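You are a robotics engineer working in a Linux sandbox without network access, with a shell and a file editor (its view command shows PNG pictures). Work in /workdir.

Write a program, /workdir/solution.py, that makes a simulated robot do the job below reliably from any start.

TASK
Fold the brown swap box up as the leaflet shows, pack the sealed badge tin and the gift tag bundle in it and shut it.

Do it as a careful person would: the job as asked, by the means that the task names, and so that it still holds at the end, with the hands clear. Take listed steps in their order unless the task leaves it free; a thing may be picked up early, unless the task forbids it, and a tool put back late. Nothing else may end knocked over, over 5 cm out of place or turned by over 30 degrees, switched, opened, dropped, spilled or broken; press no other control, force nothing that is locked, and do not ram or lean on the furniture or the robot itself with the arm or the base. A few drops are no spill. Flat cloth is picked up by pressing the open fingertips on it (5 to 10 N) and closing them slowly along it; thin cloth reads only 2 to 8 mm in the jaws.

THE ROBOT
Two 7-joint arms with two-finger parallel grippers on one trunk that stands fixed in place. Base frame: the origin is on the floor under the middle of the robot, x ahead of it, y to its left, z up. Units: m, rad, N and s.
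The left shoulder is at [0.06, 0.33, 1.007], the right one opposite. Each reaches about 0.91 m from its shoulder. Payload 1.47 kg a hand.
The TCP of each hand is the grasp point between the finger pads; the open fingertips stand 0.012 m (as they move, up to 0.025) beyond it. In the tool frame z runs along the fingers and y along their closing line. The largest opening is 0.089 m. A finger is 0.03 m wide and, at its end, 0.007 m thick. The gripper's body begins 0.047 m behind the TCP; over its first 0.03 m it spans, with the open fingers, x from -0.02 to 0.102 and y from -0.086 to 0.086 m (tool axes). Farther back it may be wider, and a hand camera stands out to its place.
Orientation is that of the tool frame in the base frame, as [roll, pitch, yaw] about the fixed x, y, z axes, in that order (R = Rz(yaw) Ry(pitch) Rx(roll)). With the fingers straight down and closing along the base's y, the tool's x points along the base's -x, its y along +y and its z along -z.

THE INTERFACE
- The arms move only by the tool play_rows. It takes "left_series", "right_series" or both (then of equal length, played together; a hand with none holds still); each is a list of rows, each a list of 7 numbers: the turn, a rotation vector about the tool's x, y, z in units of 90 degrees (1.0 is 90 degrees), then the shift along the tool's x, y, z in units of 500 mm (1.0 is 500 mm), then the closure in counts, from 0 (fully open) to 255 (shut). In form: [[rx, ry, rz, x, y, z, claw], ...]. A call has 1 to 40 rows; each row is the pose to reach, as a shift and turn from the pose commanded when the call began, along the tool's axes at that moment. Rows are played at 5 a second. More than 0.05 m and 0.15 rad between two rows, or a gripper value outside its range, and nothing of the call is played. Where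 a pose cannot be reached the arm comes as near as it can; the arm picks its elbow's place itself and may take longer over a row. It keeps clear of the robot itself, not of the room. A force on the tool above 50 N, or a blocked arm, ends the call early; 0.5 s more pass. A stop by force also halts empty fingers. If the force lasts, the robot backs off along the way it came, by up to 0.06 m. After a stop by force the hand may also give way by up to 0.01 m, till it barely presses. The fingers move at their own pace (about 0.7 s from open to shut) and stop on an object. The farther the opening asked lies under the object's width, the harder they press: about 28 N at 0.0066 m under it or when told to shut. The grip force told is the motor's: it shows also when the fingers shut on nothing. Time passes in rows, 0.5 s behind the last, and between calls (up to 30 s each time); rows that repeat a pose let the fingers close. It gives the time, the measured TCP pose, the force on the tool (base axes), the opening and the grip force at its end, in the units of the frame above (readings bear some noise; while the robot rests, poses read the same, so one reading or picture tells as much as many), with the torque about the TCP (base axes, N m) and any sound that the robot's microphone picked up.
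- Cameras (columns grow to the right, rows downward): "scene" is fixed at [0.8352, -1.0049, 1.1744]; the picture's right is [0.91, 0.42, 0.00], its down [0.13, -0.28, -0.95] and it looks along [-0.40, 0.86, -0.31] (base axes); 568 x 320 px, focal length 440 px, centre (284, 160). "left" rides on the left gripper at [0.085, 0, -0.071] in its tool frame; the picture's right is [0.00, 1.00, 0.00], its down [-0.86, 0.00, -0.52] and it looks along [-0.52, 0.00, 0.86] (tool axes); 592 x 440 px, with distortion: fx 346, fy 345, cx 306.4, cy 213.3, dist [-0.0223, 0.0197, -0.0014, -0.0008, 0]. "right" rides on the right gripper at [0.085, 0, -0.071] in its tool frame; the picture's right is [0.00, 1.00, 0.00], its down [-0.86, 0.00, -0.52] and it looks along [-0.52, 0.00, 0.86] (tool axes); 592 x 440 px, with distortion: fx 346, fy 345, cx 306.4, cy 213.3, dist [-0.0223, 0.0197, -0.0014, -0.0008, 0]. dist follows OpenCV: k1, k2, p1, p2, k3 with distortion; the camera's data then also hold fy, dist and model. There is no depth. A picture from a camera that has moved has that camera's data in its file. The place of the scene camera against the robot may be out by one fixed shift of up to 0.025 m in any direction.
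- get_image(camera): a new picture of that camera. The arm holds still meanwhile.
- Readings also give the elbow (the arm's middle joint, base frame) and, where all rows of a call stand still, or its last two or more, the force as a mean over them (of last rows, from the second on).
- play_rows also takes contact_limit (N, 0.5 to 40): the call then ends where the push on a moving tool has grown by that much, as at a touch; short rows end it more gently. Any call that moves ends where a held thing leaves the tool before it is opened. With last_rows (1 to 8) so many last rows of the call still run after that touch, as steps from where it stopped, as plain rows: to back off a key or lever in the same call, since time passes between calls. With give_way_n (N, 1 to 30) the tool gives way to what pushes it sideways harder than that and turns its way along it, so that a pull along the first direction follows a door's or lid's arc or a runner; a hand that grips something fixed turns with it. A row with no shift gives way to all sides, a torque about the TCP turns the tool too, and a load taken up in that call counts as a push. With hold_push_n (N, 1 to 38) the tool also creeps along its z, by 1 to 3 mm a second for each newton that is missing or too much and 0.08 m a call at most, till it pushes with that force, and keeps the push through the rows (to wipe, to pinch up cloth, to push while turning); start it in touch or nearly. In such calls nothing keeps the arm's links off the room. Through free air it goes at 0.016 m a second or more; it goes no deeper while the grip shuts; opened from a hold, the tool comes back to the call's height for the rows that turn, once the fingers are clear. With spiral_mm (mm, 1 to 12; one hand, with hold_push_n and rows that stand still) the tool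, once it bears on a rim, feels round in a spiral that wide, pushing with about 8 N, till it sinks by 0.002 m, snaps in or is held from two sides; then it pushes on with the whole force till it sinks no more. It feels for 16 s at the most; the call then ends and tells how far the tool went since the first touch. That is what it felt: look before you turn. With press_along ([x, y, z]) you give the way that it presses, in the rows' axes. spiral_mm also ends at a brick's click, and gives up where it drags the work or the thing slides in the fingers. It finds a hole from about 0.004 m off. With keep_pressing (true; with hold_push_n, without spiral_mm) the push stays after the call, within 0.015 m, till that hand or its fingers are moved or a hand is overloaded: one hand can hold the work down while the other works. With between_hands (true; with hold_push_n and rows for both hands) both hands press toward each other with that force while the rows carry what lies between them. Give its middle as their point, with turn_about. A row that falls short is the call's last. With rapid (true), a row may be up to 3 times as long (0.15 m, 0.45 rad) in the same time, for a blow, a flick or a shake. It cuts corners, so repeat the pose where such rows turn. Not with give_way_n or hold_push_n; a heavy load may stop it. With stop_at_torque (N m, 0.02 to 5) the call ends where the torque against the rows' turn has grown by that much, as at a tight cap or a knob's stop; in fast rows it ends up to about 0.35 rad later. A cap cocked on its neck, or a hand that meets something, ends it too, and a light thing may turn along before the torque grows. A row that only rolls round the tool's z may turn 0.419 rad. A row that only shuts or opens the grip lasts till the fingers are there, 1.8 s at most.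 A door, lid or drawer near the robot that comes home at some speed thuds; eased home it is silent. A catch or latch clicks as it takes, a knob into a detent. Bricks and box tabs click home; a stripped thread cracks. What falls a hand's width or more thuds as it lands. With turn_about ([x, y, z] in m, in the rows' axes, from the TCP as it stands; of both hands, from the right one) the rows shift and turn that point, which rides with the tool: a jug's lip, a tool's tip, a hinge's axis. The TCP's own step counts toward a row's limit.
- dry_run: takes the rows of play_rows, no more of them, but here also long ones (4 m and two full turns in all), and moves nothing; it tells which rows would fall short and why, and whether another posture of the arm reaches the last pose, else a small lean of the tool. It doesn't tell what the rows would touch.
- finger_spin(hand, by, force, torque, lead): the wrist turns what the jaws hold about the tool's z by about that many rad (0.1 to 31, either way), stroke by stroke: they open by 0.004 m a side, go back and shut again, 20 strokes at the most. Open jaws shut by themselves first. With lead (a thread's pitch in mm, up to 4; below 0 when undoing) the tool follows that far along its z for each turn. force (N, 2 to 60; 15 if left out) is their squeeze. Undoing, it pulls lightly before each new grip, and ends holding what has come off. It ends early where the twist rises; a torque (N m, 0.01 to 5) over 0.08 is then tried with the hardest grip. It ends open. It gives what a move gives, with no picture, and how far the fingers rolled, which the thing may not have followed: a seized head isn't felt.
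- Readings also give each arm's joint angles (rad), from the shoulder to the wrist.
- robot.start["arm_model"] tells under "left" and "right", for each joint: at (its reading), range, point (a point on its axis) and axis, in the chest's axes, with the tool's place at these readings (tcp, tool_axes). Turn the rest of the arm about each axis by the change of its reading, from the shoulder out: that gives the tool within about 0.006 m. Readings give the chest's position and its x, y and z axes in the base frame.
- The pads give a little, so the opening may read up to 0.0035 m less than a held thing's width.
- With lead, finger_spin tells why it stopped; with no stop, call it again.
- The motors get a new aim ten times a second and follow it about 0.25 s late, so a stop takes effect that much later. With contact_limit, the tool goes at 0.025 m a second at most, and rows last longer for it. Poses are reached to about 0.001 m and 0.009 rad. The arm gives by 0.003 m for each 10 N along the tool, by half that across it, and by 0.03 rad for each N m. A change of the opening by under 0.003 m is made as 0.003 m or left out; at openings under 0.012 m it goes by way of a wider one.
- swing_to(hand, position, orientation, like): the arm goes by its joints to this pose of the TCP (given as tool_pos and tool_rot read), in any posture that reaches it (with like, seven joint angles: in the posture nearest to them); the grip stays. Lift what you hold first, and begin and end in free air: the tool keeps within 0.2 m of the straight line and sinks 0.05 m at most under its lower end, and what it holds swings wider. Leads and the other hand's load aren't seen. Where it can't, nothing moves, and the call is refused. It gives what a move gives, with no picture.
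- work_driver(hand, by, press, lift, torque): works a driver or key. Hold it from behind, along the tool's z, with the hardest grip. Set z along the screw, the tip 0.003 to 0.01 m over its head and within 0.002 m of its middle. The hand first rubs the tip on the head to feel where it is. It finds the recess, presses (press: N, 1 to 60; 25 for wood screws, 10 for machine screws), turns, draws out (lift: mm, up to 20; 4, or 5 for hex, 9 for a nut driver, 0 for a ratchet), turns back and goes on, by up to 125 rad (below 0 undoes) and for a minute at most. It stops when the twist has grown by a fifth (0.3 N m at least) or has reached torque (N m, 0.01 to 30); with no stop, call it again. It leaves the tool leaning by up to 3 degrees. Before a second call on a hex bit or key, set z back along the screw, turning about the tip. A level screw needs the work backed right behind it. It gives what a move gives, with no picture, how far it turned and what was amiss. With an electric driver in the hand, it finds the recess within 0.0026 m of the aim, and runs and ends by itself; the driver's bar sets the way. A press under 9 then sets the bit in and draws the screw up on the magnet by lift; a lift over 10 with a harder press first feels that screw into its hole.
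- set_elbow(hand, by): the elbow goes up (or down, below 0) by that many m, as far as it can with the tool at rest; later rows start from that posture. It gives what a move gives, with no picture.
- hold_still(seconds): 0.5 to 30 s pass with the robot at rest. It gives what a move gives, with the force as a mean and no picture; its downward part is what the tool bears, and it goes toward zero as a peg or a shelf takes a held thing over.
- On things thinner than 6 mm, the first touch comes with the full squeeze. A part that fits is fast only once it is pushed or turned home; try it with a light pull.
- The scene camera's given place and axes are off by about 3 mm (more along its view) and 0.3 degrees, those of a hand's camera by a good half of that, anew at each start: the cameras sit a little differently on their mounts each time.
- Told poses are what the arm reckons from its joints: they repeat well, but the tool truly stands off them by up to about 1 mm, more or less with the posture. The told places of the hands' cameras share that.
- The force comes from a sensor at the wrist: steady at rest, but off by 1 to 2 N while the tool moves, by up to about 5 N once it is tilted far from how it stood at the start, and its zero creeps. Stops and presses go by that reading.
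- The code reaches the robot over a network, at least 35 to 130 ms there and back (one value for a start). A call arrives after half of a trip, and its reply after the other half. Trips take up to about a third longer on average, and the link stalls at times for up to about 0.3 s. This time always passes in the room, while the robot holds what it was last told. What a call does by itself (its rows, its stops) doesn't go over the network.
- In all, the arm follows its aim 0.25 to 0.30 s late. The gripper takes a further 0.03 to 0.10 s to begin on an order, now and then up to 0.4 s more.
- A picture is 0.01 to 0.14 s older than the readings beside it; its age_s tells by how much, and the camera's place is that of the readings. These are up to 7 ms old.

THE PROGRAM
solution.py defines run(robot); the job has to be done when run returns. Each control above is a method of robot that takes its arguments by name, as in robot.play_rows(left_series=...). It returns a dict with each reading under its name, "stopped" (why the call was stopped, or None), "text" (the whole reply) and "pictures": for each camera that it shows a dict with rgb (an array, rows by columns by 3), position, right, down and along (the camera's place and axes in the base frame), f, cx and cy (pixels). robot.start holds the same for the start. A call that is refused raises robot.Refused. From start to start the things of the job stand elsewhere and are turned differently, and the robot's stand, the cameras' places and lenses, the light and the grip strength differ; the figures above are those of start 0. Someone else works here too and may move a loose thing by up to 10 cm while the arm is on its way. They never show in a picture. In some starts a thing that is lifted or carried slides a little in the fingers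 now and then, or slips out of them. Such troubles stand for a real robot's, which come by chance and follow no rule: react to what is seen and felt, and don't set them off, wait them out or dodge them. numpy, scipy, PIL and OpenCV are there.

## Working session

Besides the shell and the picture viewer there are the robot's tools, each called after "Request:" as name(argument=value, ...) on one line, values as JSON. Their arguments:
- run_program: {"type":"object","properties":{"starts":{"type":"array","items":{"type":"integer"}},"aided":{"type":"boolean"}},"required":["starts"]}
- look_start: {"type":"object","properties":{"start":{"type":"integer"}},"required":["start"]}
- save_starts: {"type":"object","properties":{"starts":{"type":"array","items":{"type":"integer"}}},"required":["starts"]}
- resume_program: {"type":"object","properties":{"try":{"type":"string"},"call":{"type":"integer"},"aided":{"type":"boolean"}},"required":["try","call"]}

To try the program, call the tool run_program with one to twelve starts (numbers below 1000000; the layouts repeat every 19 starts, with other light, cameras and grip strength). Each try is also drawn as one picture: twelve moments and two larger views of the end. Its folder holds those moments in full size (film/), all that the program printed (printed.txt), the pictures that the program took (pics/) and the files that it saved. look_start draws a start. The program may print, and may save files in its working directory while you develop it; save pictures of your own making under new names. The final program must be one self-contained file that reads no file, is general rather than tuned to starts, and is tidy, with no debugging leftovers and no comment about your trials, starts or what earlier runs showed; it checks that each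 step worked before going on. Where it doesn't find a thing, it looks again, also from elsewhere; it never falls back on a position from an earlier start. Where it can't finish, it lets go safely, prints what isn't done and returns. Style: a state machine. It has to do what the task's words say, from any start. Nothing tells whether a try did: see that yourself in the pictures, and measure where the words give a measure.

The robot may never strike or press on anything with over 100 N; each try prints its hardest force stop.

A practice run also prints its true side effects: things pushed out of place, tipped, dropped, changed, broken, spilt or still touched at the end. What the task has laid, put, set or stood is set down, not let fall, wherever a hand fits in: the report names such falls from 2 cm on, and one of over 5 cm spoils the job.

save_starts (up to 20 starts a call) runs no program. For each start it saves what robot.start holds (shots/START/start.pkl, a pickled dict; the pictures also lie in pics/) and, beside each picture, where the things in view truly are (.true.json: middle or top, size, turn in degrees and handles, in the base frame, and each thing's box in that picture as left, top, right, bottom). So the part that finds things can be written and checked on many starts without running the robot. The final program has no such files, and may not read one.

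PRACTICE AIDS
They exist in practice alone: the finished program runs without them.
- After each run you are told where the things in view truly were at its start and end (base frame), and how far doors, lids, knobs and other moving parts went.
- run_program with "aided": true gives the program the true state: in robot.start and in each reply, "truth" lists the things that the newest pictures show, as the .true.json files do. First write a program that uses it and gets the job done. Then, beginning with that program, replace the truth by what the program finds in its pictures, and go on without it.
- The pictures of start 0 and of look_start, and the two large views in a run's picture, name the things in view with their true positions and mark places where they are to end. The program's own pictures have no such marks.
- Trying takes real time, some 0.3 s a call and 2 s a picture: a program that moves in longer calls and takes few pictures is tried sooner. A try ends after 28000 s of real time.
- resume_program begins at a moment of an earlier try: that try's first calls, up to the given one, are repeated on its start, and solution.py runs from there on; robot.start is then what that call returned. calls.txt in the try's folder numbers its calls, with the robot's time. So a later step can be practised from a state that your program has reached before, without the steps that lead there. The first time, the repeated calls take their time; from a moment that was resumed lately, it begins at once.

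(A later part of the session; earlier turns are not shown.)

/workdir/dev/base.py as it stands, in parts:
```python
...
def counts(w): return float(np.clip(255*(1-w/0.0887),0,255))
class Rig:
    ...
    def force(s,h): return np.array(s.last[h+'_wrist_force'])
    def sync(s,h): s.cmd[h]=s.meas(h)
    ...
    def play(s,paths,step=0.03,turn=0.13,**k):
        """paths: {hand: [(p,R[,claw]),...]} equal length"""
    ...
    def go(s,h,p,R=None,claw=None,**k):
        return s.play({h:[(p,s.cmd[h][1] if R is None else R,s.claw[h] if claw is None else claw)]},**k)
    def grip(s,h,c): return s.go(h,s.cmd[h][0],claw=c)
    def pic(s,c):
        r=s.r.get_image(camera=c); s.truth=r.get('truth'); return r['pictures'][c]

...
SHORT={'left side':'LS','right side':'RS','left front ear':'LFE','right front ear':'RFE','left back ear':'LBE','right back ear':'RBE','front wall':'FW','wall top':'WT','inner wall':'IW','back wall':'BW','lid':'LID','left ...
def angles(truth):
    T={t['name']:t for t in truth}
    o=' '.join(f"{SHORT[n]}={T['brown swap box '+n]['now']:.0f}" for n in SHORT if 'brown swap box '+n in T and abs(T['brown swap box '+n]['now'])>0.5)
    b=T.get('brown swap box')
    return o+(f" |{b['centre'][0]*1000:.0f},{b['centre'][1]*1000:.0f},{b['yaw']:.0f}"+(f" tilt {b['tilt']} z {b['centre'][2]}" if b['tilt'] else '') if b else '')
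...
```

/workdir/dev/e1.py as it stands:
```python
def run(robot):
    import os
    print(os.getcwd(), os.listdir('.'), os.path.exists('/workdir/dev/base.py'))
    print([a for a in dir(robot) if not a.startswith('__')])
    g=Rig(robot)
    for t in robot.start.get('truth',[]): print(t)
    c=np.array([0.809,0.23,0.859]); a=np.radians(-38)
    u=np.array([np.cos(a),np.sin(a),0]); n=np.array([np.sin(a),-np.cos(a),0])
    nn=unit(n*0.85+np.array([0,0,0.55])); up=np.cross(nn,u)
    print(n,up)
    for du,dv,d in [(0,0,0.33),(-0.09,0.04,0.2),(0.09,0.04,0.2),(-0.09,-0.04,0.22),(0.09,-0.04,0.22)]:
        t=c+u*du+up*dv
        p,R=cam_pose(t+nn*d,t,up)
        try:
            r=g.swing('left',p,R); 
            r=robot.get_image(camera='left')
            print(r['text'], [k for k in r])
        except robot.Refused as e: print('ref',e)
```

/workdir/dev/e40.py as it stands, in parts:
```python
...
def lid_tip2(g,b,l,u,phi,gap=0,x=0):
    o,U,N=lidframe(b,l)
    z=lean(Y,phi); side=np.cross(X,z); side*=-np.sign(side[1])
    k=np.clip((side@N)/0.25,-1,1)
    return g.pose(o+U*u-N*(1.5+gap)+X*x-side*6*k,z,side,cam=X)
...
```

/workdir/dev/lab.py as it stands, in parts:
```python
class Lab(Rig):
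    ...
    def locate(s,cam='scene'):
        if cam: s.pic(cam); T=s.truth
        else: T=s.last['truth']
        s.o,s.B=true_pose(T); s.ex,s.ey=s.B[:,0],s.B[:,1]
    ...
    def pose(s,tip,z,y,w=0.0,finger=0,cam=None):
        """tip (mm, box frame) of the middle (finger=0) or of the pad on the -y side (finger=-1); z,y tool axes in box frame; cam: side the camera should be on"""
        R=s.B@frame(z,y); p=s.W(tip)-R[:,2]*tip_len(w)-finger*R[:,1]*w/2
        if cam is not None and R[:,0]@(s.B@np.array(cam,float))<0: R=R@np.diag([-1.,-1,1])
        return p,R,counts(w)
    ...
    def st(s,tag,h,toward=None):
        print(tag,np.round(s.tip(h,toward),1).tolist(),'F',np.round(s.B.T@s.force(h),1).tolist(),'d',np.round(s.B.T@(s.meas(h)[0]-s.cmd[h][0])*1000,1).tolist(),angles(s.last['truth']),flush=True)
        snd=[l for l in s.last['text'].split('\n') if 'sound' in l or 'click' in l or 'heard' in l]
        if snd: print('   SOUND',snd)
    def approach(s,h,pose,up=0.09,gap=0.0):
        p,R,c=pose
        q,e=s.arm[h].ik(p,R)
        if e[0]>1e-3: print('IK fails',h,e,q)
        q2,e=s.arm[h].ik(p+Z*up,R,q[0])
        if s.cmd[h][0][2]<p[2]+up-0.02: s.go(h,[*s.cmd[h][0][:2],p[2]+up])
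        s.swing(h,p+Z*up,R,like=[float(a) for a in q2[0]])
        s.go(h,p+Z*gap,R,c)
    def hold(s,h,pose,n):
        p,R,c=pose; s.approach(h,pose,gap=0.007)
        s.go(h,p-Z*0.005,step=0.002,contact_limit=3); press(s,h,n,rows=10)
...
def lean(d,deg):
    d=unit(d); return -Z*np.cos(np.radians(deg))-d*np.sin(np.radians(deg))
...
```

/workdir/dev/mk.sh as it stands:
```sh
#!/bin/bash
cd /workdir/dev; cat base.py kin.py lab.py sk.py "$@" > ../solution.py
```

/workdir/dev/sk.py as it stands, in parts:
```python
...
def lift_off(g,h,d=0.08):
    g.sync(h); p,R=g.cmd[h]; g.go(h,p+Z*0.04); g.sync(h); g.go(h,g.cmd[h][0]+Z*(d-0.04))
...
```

Request:
resume_program(try="052_start10", call=311, aided=true)

```text
start 10: the program ran to its end; ended at 508 s after 36 calls; force stops 0; side effects: swap box lid is still touched; picture: runs/053_start10/film.png
truly, at the start (base frame, m): brown swap box middle [0.553, 0.015, 0.736], turned -22.0 degrees; sealed badge tin middle [0.817, 0.031, 0.743], turned -119.0 degrees; brown swap box inside top [0.554, 0.016, 0.738], turned -22.0 degrees; gift tag bundle middle [0.451, 0.208, 0.743], turned -78.0 degrees; brown swap box left lid wing middle [0.544, 0.228, 0.736], turned to 0.0 degrees (shut 90.0, open 0.0); brown swap box left back ear middle [0.499, 0.142, 0.736], turned to 0.0 degrees (shut 90.0, open 0.0); brown swap box inner wall middle [0.498, -0.122, 0.736], turned to 0.0 degrees (shut 90.0, open 0.0); brown swap box wall top middle [0.507, -0.099, 0.736], turned to 0.0 degrees (shut 90.0, open 0.0); brown swap box front wall middle [0.517, -0.076, 0.736], turned to -0.0 degrees (shut 90.0, open 0.0); brown swap box lid middle [0.625, 0.192, 0.736], turned to 0.0 degrees (shut 90.0, open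 0.0); brown swap box lid flap middle [0.658, 0.274, 0.736], turned to 0.0 degrees (shut 90.0, open 0.0); brown swap box left front ear middle [0.425, -0.042, 0.736], turned to -0.0 degrees (shut 90.0, open 0.0); brown swap box back wall middle [0.59, 0.106, 0.736], turned to -0.0 degrees (shut 90.0, open 0.0); brown swap box right front ear middle [0.607, -0.115, 0.736], turned to -0.0 degrees (shut 90.0, open 0.0); brown swap box left side middle [0.462, 0.051, 0.736], turned to 0.0 degrees (shut 90.0, open 0.0); tape measure case middle [0.319, 0.007, 0.771], turned -30.0 degrees
truly, at the end (base frame, m): brown swap box middle [0.516, -0.023, 0.736], turned -6.0 degrees; sealed badge tin middle [0.817, 0.031, 0.743], turned -119.0 degrees; brown swap box inside top [0.516, -0.021, 0.738], turned -6.0 degrees; gift tag bundle middle [0.451, 0.208, 0.743], turned -78.0 degrees; brown swap box lid flap middle [0.514, -0.038, 0.872], turned to 95.6 degrees (shut 90.0, open 0.0); brown swap box lid middle [0.52, 0.02, 0.831], turned to 60.4 degrees (shut 90.0, open 0.0); brown swap box wall top middle [0.507, -0.096, 0.78], turned to 82.4 degrees (shut 90.0, open 0.0); brown swap box right lid wing middle [0.589, -0.002, 0.822], turned to 93.8 degrees (shut 90.0, open 0.0); brown swap box left lid wing middle [0.448, 0.014, 0.822], turned to 91.8 degrees (shut 90.0, open 0.0); brown swap box front wall middle [0.507, -0.099, 0.758], turned to 89.4 degrees (shut 90.0, open 0.0); brown swap box inner wall middle [0.508, -0.092, 0.759], turned to 96.6 degrees (shut 90.0, open 0.0); brown swap box left front ear middle [0.458, -0.09, 0.758], turned to 89.5 degrees (shut 90.0, open 0.0); brown swap box right front ear middle [0.557, -0.101, 0.758], turned to 89.5 degrees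 (shut 90.0, open 0.0); brown swap box back wall middle [0.525, 0.06, 0.757], turned to 71.0 degrees (shut 90.0, open 0.0); brown swap box left back ear middle [0.472, 0.057, 0.758], turned to 88.0 degrees (shut 90.0, open 0.0); brown swap box right back ear middle [0.576, 0.045, 0.758], turned to 88.0 degrees (shut 90.0, open 0.0)
truly, parts that move: brown swap box left lid wing turns from 90 (shut) to 0 (open) degrees: 0 at the start, 0 to 91.8 on the way, 91.8 at the end; brown swap box left back ear turns from 90 (shut) to 0 (open) degrees: 0 at the start, 0 to 90.1 on the way, 88 at the end; brown swap box inner wall turns from 90 (shut) to 0 (open) degrees: 0 at the start, 0 to 96.6 on the way, 96.6 at the end; brown swap box wall top turns from 90 (shut) to 0 (open) degrees: 0 at the start, 0 to 84.3 on the way, 82.4 at the end; brown swap box front wall turns from 90 (shut) to 0 (open) degrees: -0 at the start, -0 to 89.5 on the way, 89.4 at the end; brown swap box lid turns from 90 (shut) to 0 (open) degrees: 0 at the start, 0 to 91.2 on the way, 60.4 at the end; brown swap box lid flap turns from 90 (shut) to 0 (open) degrees: 0 at the start, 0 to 172 on the way, 95.6 at the end; brown swap box left front ear turns from 90 (shut) to 0 (open) degrees: -0 at the start, -0 to 89.6 on the way, 89.5 at the end
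 F [0.3, 0.6, -0.3] d [0.4, -0.5, 0.1] LS=89 RS=89 LFE=90 RFE=90 RBE=88 FW=89 WT=82 IW=97 BW=74 LID=16 RW=94 FL=96 |518,1,-7
85 20 [0.5, 60.0, 131.2] F [0.6, 0.7, -0.1] d [0.4, -0.6, -0.5] LS=89 RS=89 LFE=90 RFE=90 RBE=89 FW=89 WT=82 IW=97 BW=86 LID=18 RW=94 FL=96 |518,1,-7
88 30 [0.7, 43.9, 113.0] F [-0.3, 0.9, 0.4] d [0.7, -0.4, 0.3] LS=89 LFE=90 RFE=90 LBE=90 RBE=90 FW=89 WT=82 IW=97 BW=91 LID=27 RW=94 FL=96 |518,1,-7
88 40 [1.2, 34.2, 103.9] F [0.6, 1.2, 0.8] d [1.0, 0.0, 0.5] LS=89 LFE=90 RFE=90 LBE=90 RBE=90 FW=89 WT=82 IW=97 BW=91 LID=36 RW=94 FL=96 |518,1,-7
88 50 [1.0, 22.7, 97.2] F [0.3, 2.0, 0.2] d [0.9, 0.3, 0.4] LS=89 LFE=90 RFE=90 LBE=90 RBE=90 FW=89 WT=82 IW=97 BW=91 LID=46 RW=94 FL=96 |518,1,-7
88 58 [1.6, 13.5, 90.4] F [-0.1, 0.8, 1.1] d [1.4, -0.8, 0.5] RS=89 LFE=90 RFE=90 LBE=90 RBE=90 FW=89 WT=82 IW=97 BW=91 LID=55 RW=94 FL=96 |518,1,-7
88 65 [1.1, 7.6, 83.6] F [0.1, 1.0, 0.8] d [0.9, -0.2, 0.2] RS=89 LFE=90 RFE=90 LBE=90 RBE=90 FW=89 WT=82 IW=97 BW=91 LID=62 RW=94 FL=96 |518,1,-7
F off [1.2, 7.3, 83.7] F [-0.1, 0.5, 0.9] d [1.0, -0.5, 0.3] LS=89 RS=89 LFE=90 LBE=90 RBE=90 FW=89 WT=82 IW=97 BW=91 LID=61 RW=94 FL=96 |518,-2,-7
88 70 [1.6, 4.5, 77.6] F [-0.3, 0.1, 1.0] d [1.5, -0.0, 0.4] LS=89 RS=89 LBE=90 RBE=90 FW=89 WT=82 IW=97 BW=91 LID=65 LW=92 RW=94 FL=96 |518,-3,-7
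88 74 [0.8, 0.8, 72.3] F [-0.5, 0.1, 1.2] d [0.7, -1.4, -0.2] LS=89 RS=89 LBE=90 RBE=90 FW=89 WT=82 IW=97 BW=91 LID=70 LW=92 RW=94 FL=96 |518,-5,-7
88 78 [1.6, -0.3, 67.4] F [-0.3, -0.1, 1.3] d [1.6, -0.8, 0.2] LS=89 RS=89 LBE=90 RBE=90 FW=89 WT=82 IW=97 BW=91 LID=74 LW=92 RW=94 FL=96 |518,-6,-7
88 82 [1.3, -0.7, 61.7] F [-0.5, -0.1, 1.1] d [1.3, 0.1, -0.2] LS=89 RS=89 LBE=90 RBE=90 FW=89 WT=82 IW=97 BW=90 LID=78 LW=92 RW=94 FL=96 |517,-6,-7
89 86 [1.6, -3.4, 54.6] F [-0.6, -0.1, 1.2] d [1.6, -0.6, -0.5] LS=89 RS=89 LBE=90 RBE=90 FW=89 WT=82 IW=97 BW=91 LID=84 LW=92 RW=94 FL=96 |518,-7,-7
90 90 [1.2, -4.2, 49.1] F [0.6, 0.7, 1.8] d [1.1, -0.3, 0.5] LS=89 RS=89 LBE=90 RBE=90 FW=89 WT=82 IW=97 BW=91 LID=88 LW=92 RW=94 FL=96 |517,-8,-7
90 93 [1.2, -4.4, 45.7] F [-0.4, 0.6, 2.9] d [1.2, -0.5, 1.0] LS=89 RS=89 LBE=90 RBE=90 FW=89 WT=82 IW=97 BW=91 LID=91 LW=92 RW=94 FL=96 |517,-8,-7
up [1.6, -4.4, 63.3] F [-0.3, 0.2, 0.5] d [1.6, -0.4, -0.3] LS=89 RS=89 LFE=90 RFE=90 RBE=89 FW=89 WT=82 IW=97 BW=88 LID=78 RW=94 FL=96 |517,-11,-7
up [1.1, -4.4, 128.4] F [-0.1, -0.0, 0.3] d [1.0, -0.5, -0.2] LS=89 RS=89 LFE=90 RFE=90 RBE=88 FW=89 WT=82 IW=97 BW=71 LID=60 RW=94 FL=96 |516,-23,-6
```

```bash
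cd /workdir/dev; tail -8 ../runs/053*/calls.txt; python3 show.py 053 -s=-5: -n 3 -g 1.3 -z 0.8
```

```text
340 503.0 s play_rows
341 504.0 s play_rows
342 504.9 s play_rows
343 505.0 s get_image
344 505.1 s get_image
345 506.5 s play_rows
346 507.8 s play_rows
347 507.9 s get_image
['390_right.png', '394_right.png', '402_scene.png', '403_right.png', '406_right.png']
```

View /workdir/pics/s.png

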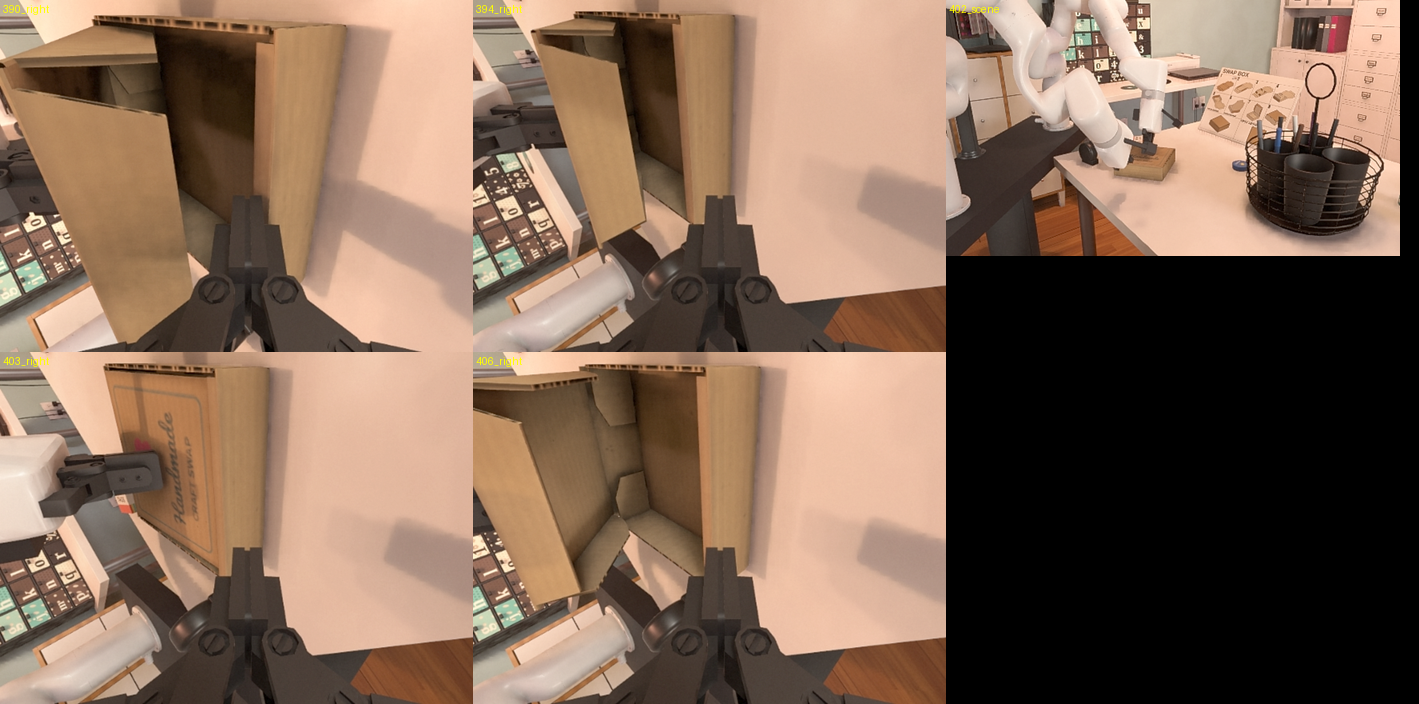

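```bash
cd /workdir/dev
cat > e41.py <<'EOF'
def run(robot):
    g=Lab(robot); g.locate('right'); f,k='right','left'; g.claw[f]=255; g.claw[k]=255
    p,R=g.cmd[k]
    for d in (2,4,7,10,14,18):
        g.go(k,p-Z*d/1000,step=0.002); g.st(f'down {d}',k)
    g.pic('right')
    for d in (10,4,0,-4,-8,-15):
        g.go(k,p-Z*d/1000,step=0.004); g.st(f'up {d}',k)
EOF
./mk.sh e41.py
```

```text
(no output)
```

Request:
resume_program(try="053_start10", call=344, aided=true)

```text
start 10: the program ran to its end; ended at 517 s after 14 calls; force stops 0; side effects: swap box lid is still touched; picture: runs/054_start10/film.png
truly, at the start (base frame, m): brown swap box middle [0.553, 0.015, 0.736], turned -22.0 degrees; sealed badge tin middle [0.817, 0.031, 0.743], turned -119.0 degrees; brown swap box inside top [0.554, 0.016, 0.738], turned -22.0 degrees; gift tag bundle middle [0.451, 0.208, 0.743], turned -78.0 degrees; brown swap box left lid wing middle [0.544, 0.228, 0.736], turned to 0.0 degrees (shut 90.0, open 0.0); brown swap box left back ear middle [0.499, 0.142, 0.736], turned to 0.0 degrees (shut 90.0, open 0.0); brown swap box inner wall middle [0.498, -0.122, 0.736], turned to 0.0 degrees (shut 90.0, open 0.0); brown swap box wall top middle [0.507, -0.099, 0.736], turned to 0.0 degrees (shut 90.0, open 0.0); brown swap box front wall middle [0.517, -0.076, 0.736], turned to -0.0 degrees (shut 90.0, open 0.0); brown swap box lid middle [0.625, 0.192, 0.736], turned to 0.0 degrees (shut 90.0, open 0.0); brown swap box lid flap middle [0.658, 0.274, 0.736], turned to 0.0 degrees (shut 90.0, open 0.0); brown swap box left front ear middle [0.425, -0.042, 0.736], turned to -0.0 degrees (shut 90.0, open 0.0); brown swap box back wall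 middle [0.59, 0.106, 0.736], turned to -0.0 degrees (shut 90.0, open 0.0); brown swap box right front ear middle [0.607, -0.115, 0.736], turned to -0.0 degrees (shut 90.0, open 0.0); brown swap box left side middle [0.462, 0.051, 0.736], turned to 0.0 degrees (shut 90.0, open 0.0); tape measure case middle [0.319, 0.007, 0.771], turned -30.0 degrees
truly, at the end (base frame, m): brown swap box middle [0.517, -0.01, 0.736], turned -7.0 degrees; sealed badge tin middle [0.817, 0.031, 0.743], turned -119.0 degrees; gift tag bundle middle [0.451, 0.208, 0.743], turned -78.0 degrees; brown swap box lid middle [0.518, -0.002, 0.792], turned to 82.7 degrees (shut 90.0, open 0.0); brown swap box right lid wing middle [0.588, -0.016, 0.777], turned to 93.9 degrees (shut 90.0, open 0.0); brown swap box lid flap middle [0.51, -0.073, 0.788], turned to 95.7 degrees (shut 90.0, open 0.0); brown swap box back wall middle [0.526, 0.067, 0.758], turned to 87.2 degrees (shut 90.0, open 0.0); brown swap box wall top middle [0.508, -0.083, 0.78], turned to 82.3 degrees (shut 90.0, open 0.0); brown swap box right back ear middle [0.578, 0.057, 0.758], turned to 89.3 degrees (shut 90.0, open 0.0); brown swap box right side middle [0.593, -0.019, 0.758], turned to 89.4 degrees (shut 90.0, open 0.0); brown swap box left side middle [0.441, -0.001, 0.758], turned to 89.4 degrees (shut 90.0, open 0.0); brown swap box inner wall middle [0.509, -0.079, 0.759], turned to 96.6 degrees (shut 90.0, open 0.0); brown swap box front wall middle [0.508, -0.086, 0.758], turned to 89.4 degrees (shut 90.0, open 0.0); brown swap box right front ear middle [0.558, -0.089, 0.758], turned to 89.5 degrees (shut 90.0, open 0.0); brown swap box left front ear middle [0.459, -0.077, 0.758], turned to 89.5 degrees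 (shut 90.0, open 0.0); tape measure case middle [0.319, 0.007, 0.771], turned -30.0 degrees
truly, parts that move: brown swap box left lid wing turns from 90 (shut) to 0 (open) degrees: 0 at the start, 0 to 0 on the way, 0 at the end; brown swap box left back ear turns from 90 (shut) to 0 (open) degrees: 0 at the start, 0 to 90.1 on the way, 90 at the end; brown swap box inner wall turns from 90 (shut) to 0 (open) degrees: 0 at the start, 0 to 96.6 on the way, 96.6 at the end; brown swap box wall top turns from 90 (shut) to 0 (open) degrees: 0 at the start, 0 to 84.1 on the way, 82.3 at the end; brown swap box front wall turns from 90 (shut) to 0 (open) degrees: -0 at the start, -0 to 89.5 on the way, 89.4 at the end; brown swap box lid turns from 90 (shut) to 0 (open) degrees: 0 at the start, 0 to 92.4 on the way, 82.7 at the end; brown swap box lid flap turns from 90 (shut) to 0 (open) degrees: 0 at the start, 0 to 96.2 on the way, 95.7 at the end; brown swap box left front ear turns from 90 (shut) to 0 (open) degrees: -0 at the start, -0 to 89.6 on the way, 89.5 at the end
down 2 [0.3, 4.2, 44.3] F [-1.2, 0.9, 4.9] d [-0.0, 0.1, 0.9] LS=89 RS=89 LFE=90 RFE=90 RBE=90 FW=89 WT=82 IW=97 BW=91 LID=92 RW=94 FL=96 |517,-8,-7
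down 4 [0.3, 4.2, 43.9] F [-2.9, 1.6, 8.1] d [-0.0, 0.1, 2.5] LS=89 RS=89 LFE=90 RFE=90 RBE=90 FW=89 WT=82 IW=97 BW=91 LID=92 RW=94 FL=96 |517,-8,-7
down 7 [0.4, 4.3, 43.5] F [-4.9, 2.6, 12.2] d [0.1, 0.2, 5.1] LS=89 RS=89 LFE=90 RFE=90 RBE=90 FW=89 WT=82 IW=97 BW=91 LID=92 RW=94 FL=96 |517,-8,-7
down 10 [1.1, 3.9, 43.2] F [-6.3, 3.4, 17.2] d [0.8, -0.2, 7.8] LS=89 RS=89 LFE=90 RFE=90 RBE=90 FW=89 WT=82 IW=97 BW=91 LID=92 RW=94 FL=96 |518,-8,-7
down 14 [1.3, 3.8, 43.0] F [-8.2, 4.2, 23.7] d [0.9, -0.2, 11.6] LS=89 RS=89 LFE=90 RFE=90 RBE=90 FW=89 WT=82 IW=97 BW=91 LID=92 RW=94 FL=96 |518,-8,-7
down 18 [1.5, 3.7, 42.8] F [-10.6, 5.5, 29.0] d [1.1, -0.3, 15.4] LS=89 RS=89 LFE=90 RFE=90 RBE=90 FW=89 WT=82 IW=97 BW=91 LID=92 RW=94 FL=96 |518,-9,-7
up 10 [1.6, 3.7, 43.2] F [-4.7, 2.3, 16.7] d [1.3, -0.4, 7.8] LS=89 RS=89 LFE=90 RFE=90 RBE=90 FW=89 WT=82 IW=97 BW=91 LID=92 RW=94 FL=96 |518,-9,-7
up 4 [1.6, 3.6, 43.8] F [0.1, -0.2, 6.8] d [1.3, -0.6, 2.4] LS=89 RS=89 LFE=90 RFE=90 RBE=90 FW=89 WT=82 IW=97 BW=91 LID=92 RW=94 FL=96 |518,-9,-7
up 0 [0.5, 4.3, 44.5] F [0.4, -0.2, 1.9] d [0.3, 0.1, -0.8] LS=89 RS=89 LFE=90 RFE=90 RBE=90 FW=89 WT=82 IW=97 BW=90 LID=92 RW=94 FL=96 |517,-8,-7
up -4 [0.4, 4.5, 49.2] F [-0.4, 0.1, 0.8] d [0.2, 0.3, -0.1] LS=89 RS=89 LFE=90 RFE=90 RBE=90 FW=89 WT=82 IW=97 BW=90 LID=89 RW=94 FL=96 |517,-8,-7
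up -8 [0.2, 4.7, 52.4] F [-0.4, -0.1, 0.8] d [-0.1, 0.5, -0.9] LS=89 RS=89 LFE=90 RFE=90 RBE=90 FW=89 WT=82 IW=97 BW=90 LID=86 RW=94 FL=96 |517,-8,-7
up -15 [0.3, 4.4, 60.2] F [-0.1, 0.5, 0.6] d [0.1, 0.2, -0.1] LS=89 RS=89 LFE=90 RFE=90 RBE=89 FW=89 WT=82 IW=97 BW=87 LID=83 RW=94 FL=96 |517,-10,-7
```

```bash
cd /workdir/dev
sed -n '/^def lid_tip2/,/^def run/p' e40.py | head -n -1 >> sk.py
cat >> lab.py <<'EOF'
def ang(g,*names):
    T={t['name']:t for t in g.last['truth']}; inv={v:k for k,v in SHORT.items()}
    return [T.get('brown swap box '+inv[n],{}).get('now',np.nan) for n in names]
EOF
python3 - <<'EOF'
import re
s=open('/workdir/dev/base.py').read()
s=s.replace("def angles(truth):","HIDE=set()\ndef angles(truth):").replace("for n in SHORT if 'brown swap box '+n in T and","for n in SHORT if SHORT[n] not in HIDE and 'brown swap box '+n in T and")
open('/workdir/dev/base.py','w').write(s)
EOF
cat > e42.py <<'EOF'
HIDE|={'LS','RS','LFE','RFE','FW','WT','IW','LBE','RBE'}
def run(robot):
    g=Lab(robot); g.locate('scene'); f,k='right','left'; g.claw[f]=255
    g.grip(f,counts(0.035)); lift_off(g,f,0.07); g.locate(None)
    z=lean(-Y,45); y=np.cross(X,z); y*=np.sign(y[1])
    g.hold(f,g.pose(np.array([0,-73,46.5])+6*y,z,y,cam=X),12); g.st('F hold',f)
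    T=lambda *a,**kw: lid_tip2(g,*a,**kw)
    g.approach(k,T(35,9,125,55,gap=25),up=0.06)
    g.play({k:[T(35,9,125,55),T(55,14,120,55),T(74,16,110,55),T(85,20,95,55)]}); g.st('up',k); g.pic('scene')
    for b,l,u,phi in ((90,30,80,52),(90,40,72,48),(90,48,72,45),(90,54,72,45),(90,59,72,42),(90,64,72,40),(90,69,72,40),(90,74,72,38)):
        g.go(k,*T(b,l,u,phi),step=0.005); g.st(f'{b} {l}',k)
        if l in (48,64): g.pic('right'); g.pic('scene')
EOF
./mk.sh e42.py
```

```text
(no output)
```

Request:
resume_program(try="047_start10", call=260, aided=true)

```text
start 10: the program ran to its end; ended at 434 s after 25 calls; force stops 0; side effects: swap box roll is still touched; picture: runs/055_start10/film.png
truly, at the start (base frame, m): brown swap box middle [0.553, 0.015, 0.736], turned -22.0 degrees; sealed badge tin middle [0.817, 0.031, 0.743], turned -119.0 degrees; brown swap box inside top [0.554, 0.016, 0.738], turned -22.0 degrees; gift tag bundle middle [0.451, 0.208, 0.743], turned -78.0 degrees; brown swap box left lid wing middle [0.544, 0.228, 0.736], turned to 0.0 degrees (shut 90.0, open 0.0); brown swap box left back ear middle [0.499, 0.142, 0.736], turned to 0.0 degrees (shut 90.0, open 0.0); brown swap box inner wall middle [0.498, -0.122, 0.736], turned to 0.0 degrees (shut 90.0, open 0.0); brown swap box wall top middle [0.507, -0.099, 0.736], turned to 0.0 degrees (shut 90.0, open 0.0); brown swap box front wall middle [0.517, -0.076, 0.736], turned to -0.0 degrees (shut 90.0, open 0.0); brown swap box lid middle [0.625, 0.192, 0.736], turned to 0.0 degrees (shut 90.0, open 0.0); brown swap box lid flap middle [0.658, 0.274, 0.736], turned to 0.0 degrees (shut 90.0, open 0.0); brown swap box left front ear middle [0.425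, -0.042, 0.736], turned to -0.0 degrees (shut 90.0, open 0.0); brown swap box back wall middle [0.59, 0.106, 0.736], turned to -0.0 degrees (shut 90.0, open 0.0); brown swap box right front ear middle [0.607, -0.115, 0.736], turned to -0.0 degrees (shut 90.0, open 0.0); brown swap box left side middle [0.462, 0.051, 0.736], turned to 0.0 degrees (shut 90.0, open 0.0); tape measure case middle [0.319, 0.007, 0.771], turned -30.0 degrees
truly, at the end (base frame, m): brown swap box middle [0.521, 0.001, 0.736], turned -8.0 degrees; sealed badge tin middle [0.817, 0.031, 0.743], turned -119.0 degrees; brown swap box inside top [0.522, 0.002, 0.738], turned -8.0 degrees; gift tag bundle middle [0.451, 0.208, 0.743], turned -78.0 degrees; brown swap box wall top middle [0.511, -0.072, 0.78], turned to 83.3 degrees (shut 90.0, open 0.0); brown swap box front wall middle [0.51, -0.075, 0.758], turned to 90.2 degrees (shut 90.0, open 0.0); brown swap box inner wall middle [0.511, -0.068, 0.759], turned to 95.7 degrees (shut 90.0, open 0.0); brown swap box right front ear middle [0.56, -0.079, 0.759], turned to 90.5 degrees (shut 90.0, open 0.0); brown swap box left side middle [0.445, 0.012, 0.758], turned to 88.7 degrees (shut 90.0, open 0.0); brown swap box right side middle [0.598, -0.01, 0.758], turned to 88.8 degrees (shut 90.0, open 0.0); brown swap box left back ear middle [0.48, 0.085, 0.758], turned to 80.2 degrees (shut 90.0, open 0.0); brown swap box right back ear middle [0.585, 0.069, 0.758], turned to 80.9 degrees (shut 90.0, open 0.0); brown swap box back wall middle [0.535, 0.096, 0.745], turned to 24.1 degrees (shut 90.0, open 0.0); brown swap box lid middle [0.547, 0.175, 0.793], turned to 8.7 degrees (shut 90.0, open 0.0); brown swap box left lid wing middle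 [0.467, 0.181, 0.806], turned to 60.4 degrees (shut 90.0, open 0.0); brown swap box right lid wing middle [0.627, 0.158, 0.805], turned to 54.3 degrees (shut 90.0, open 0.0)
truly, parts that move: brown swap box left lid wing turns from 90 (shut) to 0 (open) degrees: 0 at the start, 0 to 120.6 on the way, 60.4 at the end; brown swap box left back ear turns from 90 (shut) to 0 (open) degrees: 0 at the start, -16.1 to 158 on the way, 80.2 at the end; brown swap box inner wall turns from 90 (shut) to 0 (open) degrees: 0 at the start, 0 to 113.7 on the way, 95.7 at the end; brown swap box wall top turns from 90 (shut) to 0 (open) degrees: 0 at the start, -0.2 to 85.9 on the way, 83.3 at the end; brown swap box front wall turns from 90 (shut) to 0 (open) degrees: -0 at the start, -0.1 to 91.3 on the way, 90.2 at the end; brown swap box lid turns from 90 (shut) to 0 (open) degrees: 0 at the start, -0.5 to 28.7 on the way, 8.7 at the end; brown swap box lid flap turns from 90 (shut) to 0 (open) degrees: 0 at the start, -13.7 to 120.4 on the way, 120.4 at the end; brown swap box left front ear turns from 90 (shut) to 0 (open) degrees: -0 at the start, -16.1 to 151.4 on the way, 90.7 at the end
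F hold [0.5, -67.9, 48.8] F [-3.4, -1.6, 12.1] d [0.0, 0.0, 0.0] LID=9 LW=60 FL=64 |521,1,-8
up [0.2, 60.8, 131.8] F [0.3, 0.3, -0.3] d [0.2, 0.3, 0.0] BW=24 LID=9 LW=60 |521,1,-8
90 30 [0.3, 39.6, 112.9] F [0.2, 0.1, -0.2] d [0.3, -0.2, 0.8] BW=24 LID=9 LW=60 |521,1,-8
90 40 [0.5, 32.5, 100.9] F [0.2, 0.2, -0.1] d [0.5, 0.6, 0.8] BW=24 LID=9 LW=60 |521,1,-8
90 48 [-0.0, 22.7, 96.2] F [0.2, 0.1, -0.2] d [0.0, -0.4, 1.4] BW=24 LID=9 LW=60 |521,1,-8
90 54 [0.7, 16.7, 91.6] F [0.4, 0.2, -0.1] d [0.7, 0.2, 0.8] BW=24 LID=9 LW=60 RW=54 |521,1,-8
90 59 [0.5, 11.9, 87.1] F [0.1, 0.1, 0.0] d [0.6, -0.2, 1.1] BW=24 LID=9 LW=60 RW=54 |521,1,-8
90 64 [0.6, 7.9, 82.3] F [0.2, 0.4, -0.1] d [0.7, -0.1, 1.0] BW=24 LID=9 LW=60 RW=54 |521,1,-8
90 69 [0.5, 5.1, 77.3] F [0.2, 0.2, 0.1] d [0.6, -0.0, 1.6] BW=24 LID=9 LW=60 RW=54 |521,1,-8
90 74 [-0.1, 2.9, 70.7] F [0.1, -0.1, 0.0] d [-0.1, 0.0, 1.0] BW=24 LID=9 LW=60 RW=54 |521,1,-8
```

```bash
cd /workdir/dev; sed -i 's/T(35,9,125,55,gap=25),up=0.06/T(24,9,135,58,gap=14),up=0.06/; s/\[T(35,9,125,55),/[T(24,9,135,58),T(38,10,128,55),/' e42.py; ./mk.sh e42.py
```

```text
(no output)
```

Request:
resume_program(try="047_start10", call=260, aided=true)

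```text
start 10: the program ran to its end; ended at 434 s after 25 calls; force stops 0; side effects: swap box roll is still touched; swap box lid is still touched; swap box flap is still touched; picture: runs/056_start10/film.png
truly, at the start (base frame, m): brown swap box middle [0.553, 0.015, 0.736], turned -22.0 degrees; sealed badge tin middle [0.817, 0.031, 0.743], turned -119.0 degrees; brown swap box inside top [0.554, 0.016, 0.738], turned -22.0 degrees; gift tag bundle middle [0.451, 0.208, 0.743], turned -78.0 degrees; brown swap box left lid wing middle [0.544, 0.228, 0.736], turned to 0.0 degrees (shut 90.0, open 0.0); brown swap box left back ear middle [0.499, 0.142, 0.736], turned to 0.0 degrees (shut 90.0, open 0.0); brown swap box inner wall middle [0.498, -0.122, 0.736], turned to 0.0 degrees (shut 90.0, open 0.0); brown swap box wall top middle [0.507, -0.099, 0.736], turned to 0.0 degrees (shut 90.0, open 0.0); brown swap box front wall middle [0.517, -0.076, 0.736], turned to -0.0 degrees (shut 90.0, open 0.0); brown swap box lid middle [0.625, 0.192, 0.736], turned to 0.0 degrees (shut 90.0, open 0.0); brown swap box lid flap middle [0.658, 0.274, 0.736], turned to 0.0 degrees (shut 90.0, open 0.0); brown swap box left front ear middle [0.425, -0.042, 0.736], turned to -0.0 degrees (shut 90.0, open 0.0); brown swap box back wall middle [0.59, 0.106, 0.736], turned to -0.0 degrees (shut 90.0, open 0.0); brown swap box right front ear middle [0.607, -0.115, 0.736], turned to -0.0 degrees (shut 90.0, open 0.0); brown swap box left side middle [0.462, 0.051, 0.736], turned to 0.0 degrees (shut 90.0, open 0.0); tape measure case middle [0.319, 0.007, 0.771], turned -30.0 degrees
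truly, at the end (base frame, m): brown swap box middle [0.523, -0.002, 0.736], turned -9.0 degrees; sealed badge tin middle [0.817, 0.031, 0.743], turned -119.0 degrees; brown swap box inside top [0.523, 0.0, 0.738], turned -9.0 degrees; gift tag bundle middle [0.451, 0.208, 0.743], turned -78.0 degrees; brown swap box wall top middle [0.512, -0.075, 0.78], turned to 83.3 degrees (shut 90.0, open 0.0); brown swap box lid middle [0.524, 0.008, 0.808], turned to 64.7 degrees (shut 90.0, open 0.0); brown swap box lid flap middle [0.513, -0.07, 0.827], turned to 62.2 degrees (shut 90.0, open 0.0); brown swap box front wall middle [0.511, -0.078, 0.758], turned to 89.4 degrees (shut 90.0, open 0.0); brown swap box inner wall middle [0.513, -0.071, 0.759], turned to 95.7 degrees (shut 90.0, open 0.0); brown swap box right front ear middle [0.561, -0.082, 0.759], turned to 89.6 degrees (shut 90.0, open 0.0); brown swap box back wall middle [0.534, 0.073, 0.758], turned to 91.4 degrees (shut 90.0, open 0.0); brown swap box left lid wing middle [0.437, 0.016, 0.804], turned to 20.8 degrees (shut 90.0, open 0.0); brown swap box right lid wing middle [0.61, -0.01, 0.804], turned to 20.8 degrees (shut 90.0, open 0.0); brown swap box left back ear middle [0.48, 0.071, 0.758], turned to 108.0 degrees (shut 90.0, open 0.0); brown swap box right back ear middle [0.586, 0.055, 0.758], turned to 108.0 degrees (shut 90.0, open 0.0); brown swap box left side middle [0.447, 0.009, 0.758], turned to 88.7 degrees (shut 90.0, open 0.0)
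truly, parts that move: brown swap box left lid wing turns from 90 (shut) to 0 (open) degrees: 0 at the start, 0 to 60.4 on the way, 20.8 at the end; brown swap box left back ear turns from 90 (shut) to 0 (open) degrees: 0 at the start, 0 to 108.3 on the way, 108 at the end; brown swap box inner wall turns from 90 (shut) to 0 (open) degrees: 0 at the start, 0 to 95.7 on the way, 95.7 at the end; brown swap box wall top turns from 90 (shut) to 0 (open) degrees: 0 at the start, 0 to 85.1 on the way, 83.3 at the end; brown swap box front wall turns from 90 (shut) to 0 (open) degrees: -0 at the start, -0 to 90.5 on the way, 89.4 at the end; brown swap box lid turns from 90 (shut) to 0 (open) degrees: 0 at the start, 0 to 64.7 on the way, 64.7 at the end; brown swap box lid flap turns from 90 (shut) to 0 (open) degrees: 0 at the start, 0 to 64 on the way, 62.2 at the end; brown swap box left front ear turns from 90 (shut) to 0 (open) degrees: -0 at the start, -0 to -0 on the way, -0 at the end
F hold [-0.7, -67.8, 48.7] F [-4.0, -1.1, 12.6] d [0.0, 0.0, 0.0] BW=28 LID=9 LW=60 FL=64 |521,0,-8
up [-0.5, 60.9, 131.2] F [0.4, 0.9, -0.3] d [-0.5, 0.4, -0.5] BW=86 LID=18 LW=60 RW=54 FL=64 |521,0,-8
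90 30 [0.3, 41.0, 111.7] F [0.7, 1.5, 0.2] d [0.4, 1.1, -0.3] BW=91 LID=29 LW=60 RW=54 FL=64 |521,0,-8
90 40 [-0.0, 32.4, 99.9] F [-0.3, 1.2, 1.2] d [-0.0, 0.5, -0.2] BW=91 LID=40 LW=60 RW=54 FL=64 |521,0,-8
90 48 [0.2, 26.0, 95.7] F [-1.0, 3.7, 2.3] d [0.1, 2.9, 0.9] BW=91 LID=45 LW=60 RW=54 FL=64 |521,0,-8
90 54 [2.6, 22.2, 94.3] F [-1.8, 8.6, 6.6] d [2.5, 5.6, 3.6] BW=91 LID=47 LW=56 RW=53 FL=64 |523,-2,-9
90 59 [2.2, 16.3, 87.9] F [0.5, 5.5, 3.0] d [2.2, 4.1, 2.0] BW=91 LID=53 LW=41 RW=41 FL=64 |523,-2,-9
90 64 [2.4, 12.6, 83.0] F [-0.1, 6.3, 3.7] d [2.3, 4.4, 1.9] BW=91 LID=58 LW=32 RW=32 FL=64 |523,-2,-9
90 69 [2.5, 9.0, 77.9] F [0.1, 5.0, 4.6] d [2.3, 3.6, 2.4] BW=92 LID=63 LW=24 RW=24 FL=64 |523,-2,-9
90 74 [2.4, 7.9, 75.6] F [-3.7, 7.5, 11.2] d [2.3, 4.9, 6.1] BW=91 LID=65 LW=21 RW=21 FL=62 |523,-2,-9
```

```bash
cd /workdir/dev; python3 show.py 056 -c right -s=-2: -n 2 -g 1.4 -z 1.2
```

```text
['320_right.png', '325_right.png']
```

View /workdir/pics/s.png

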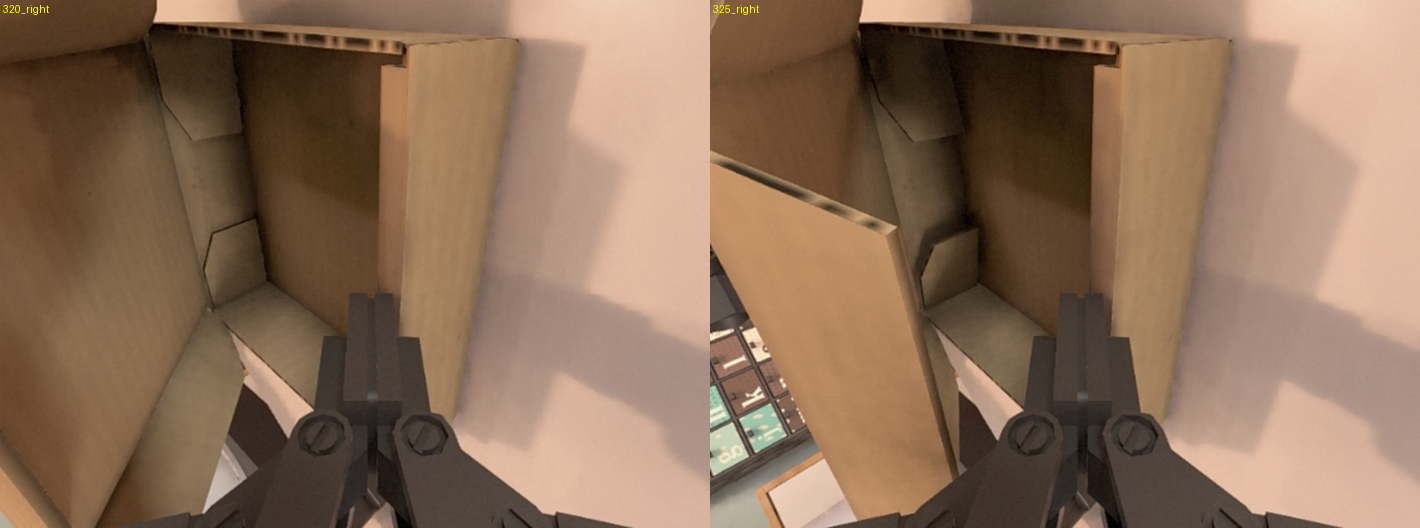

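```bash
cd /workdir/dev
cat > e43.py <<'EOF'
HIDE|={'LS','RS','LFE','RFE','FW','WT','IW','LBE','RBE'}
def run(robot):
    g=Lab(robot); g.locate('scene'); f,k='right','left'; g.claw[f]=255
    g.grip(f,counts(0.035)); lift_off(g,f,0.07); g.locate(None)
    z=lean(-Y,45); y=np.cross(X,z); y*=np.sign(y[1])
    g.hold(f,g.pose(np.array([0,-73,46.5])+6*y,z,y,cam=X),10); g.st('F hold',f)
    T=lambda *a,**kw: lid_tip2(g,*a,**kw)
    g.approach(k,T(26,9,135,58,gap=14),up=0.06)
    g.play({k:[T(26,9,135,58),T(38,10,128,55),T(55,14,120,55),T(74,16,105,55),T(85,20,80,55),T(90,30,55,52)]}); g.st('up',k); g.pic('scene')
    for b,l,u,phi in ((90,45,50,48),(90,58,50,44),(90,68,50,40)):
        g.go(k,*T(b,l,u,phi),step=0.005); g.st(f'{b} {l}',k)
    g.pic('right')
    g.sync(f); g.go(f,g.cmd[f][0]+Z*0.02-g.ey*0.005); g.sync(f); g.go(f,g.cmd[f][0]-g.ey*0.05); g.st('F off',k)
    zb=lean(-Y,10); side=np.cross(X,zb); side*=np.sign(side[1])
    Bl=lambda y,z: g.pose(np.array([0,y,z])-16*side,zb,X,cam=-Y)
    g.go(f,*Bl(-110,62)); g.st('blade',f); g.pic('scene')
    for y,zz in ((-88,61),(-80,57),(-72,55),(-66,54),(-61,54)):
        g.go(f,*Bl(y,zz),step=0.004); g.st(f'blade {y}',f); print('   K',np.round(g.B.T@g.force(k),1))
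    g.pic('right'); g.pic('scene')
    for l in (73,77,81,85):
        g.go(k,*T(90,l,50,38),step=0.003); g.st(f'{l}',k)
    g.go(f,*Bl(-100,60)); g.st('F away',k); g.pic('right')
    for l in (90,95,100):
        g.go(k,*T(90,l,50,35),step=0.003); g.st(f'{l}',k)
    g.go(k,*T(90,90,50,35,gap=8),step=0.003); g.st('up',k)
    g.go(k,*T(90,90,50,35,gap=80)); g.st('up',k); g.pic('right')
    g.last=robot.hold_still(seconds=20); g.st('later',k)
EOF
./mk.sh e43.py
```

```text
(no output)
```

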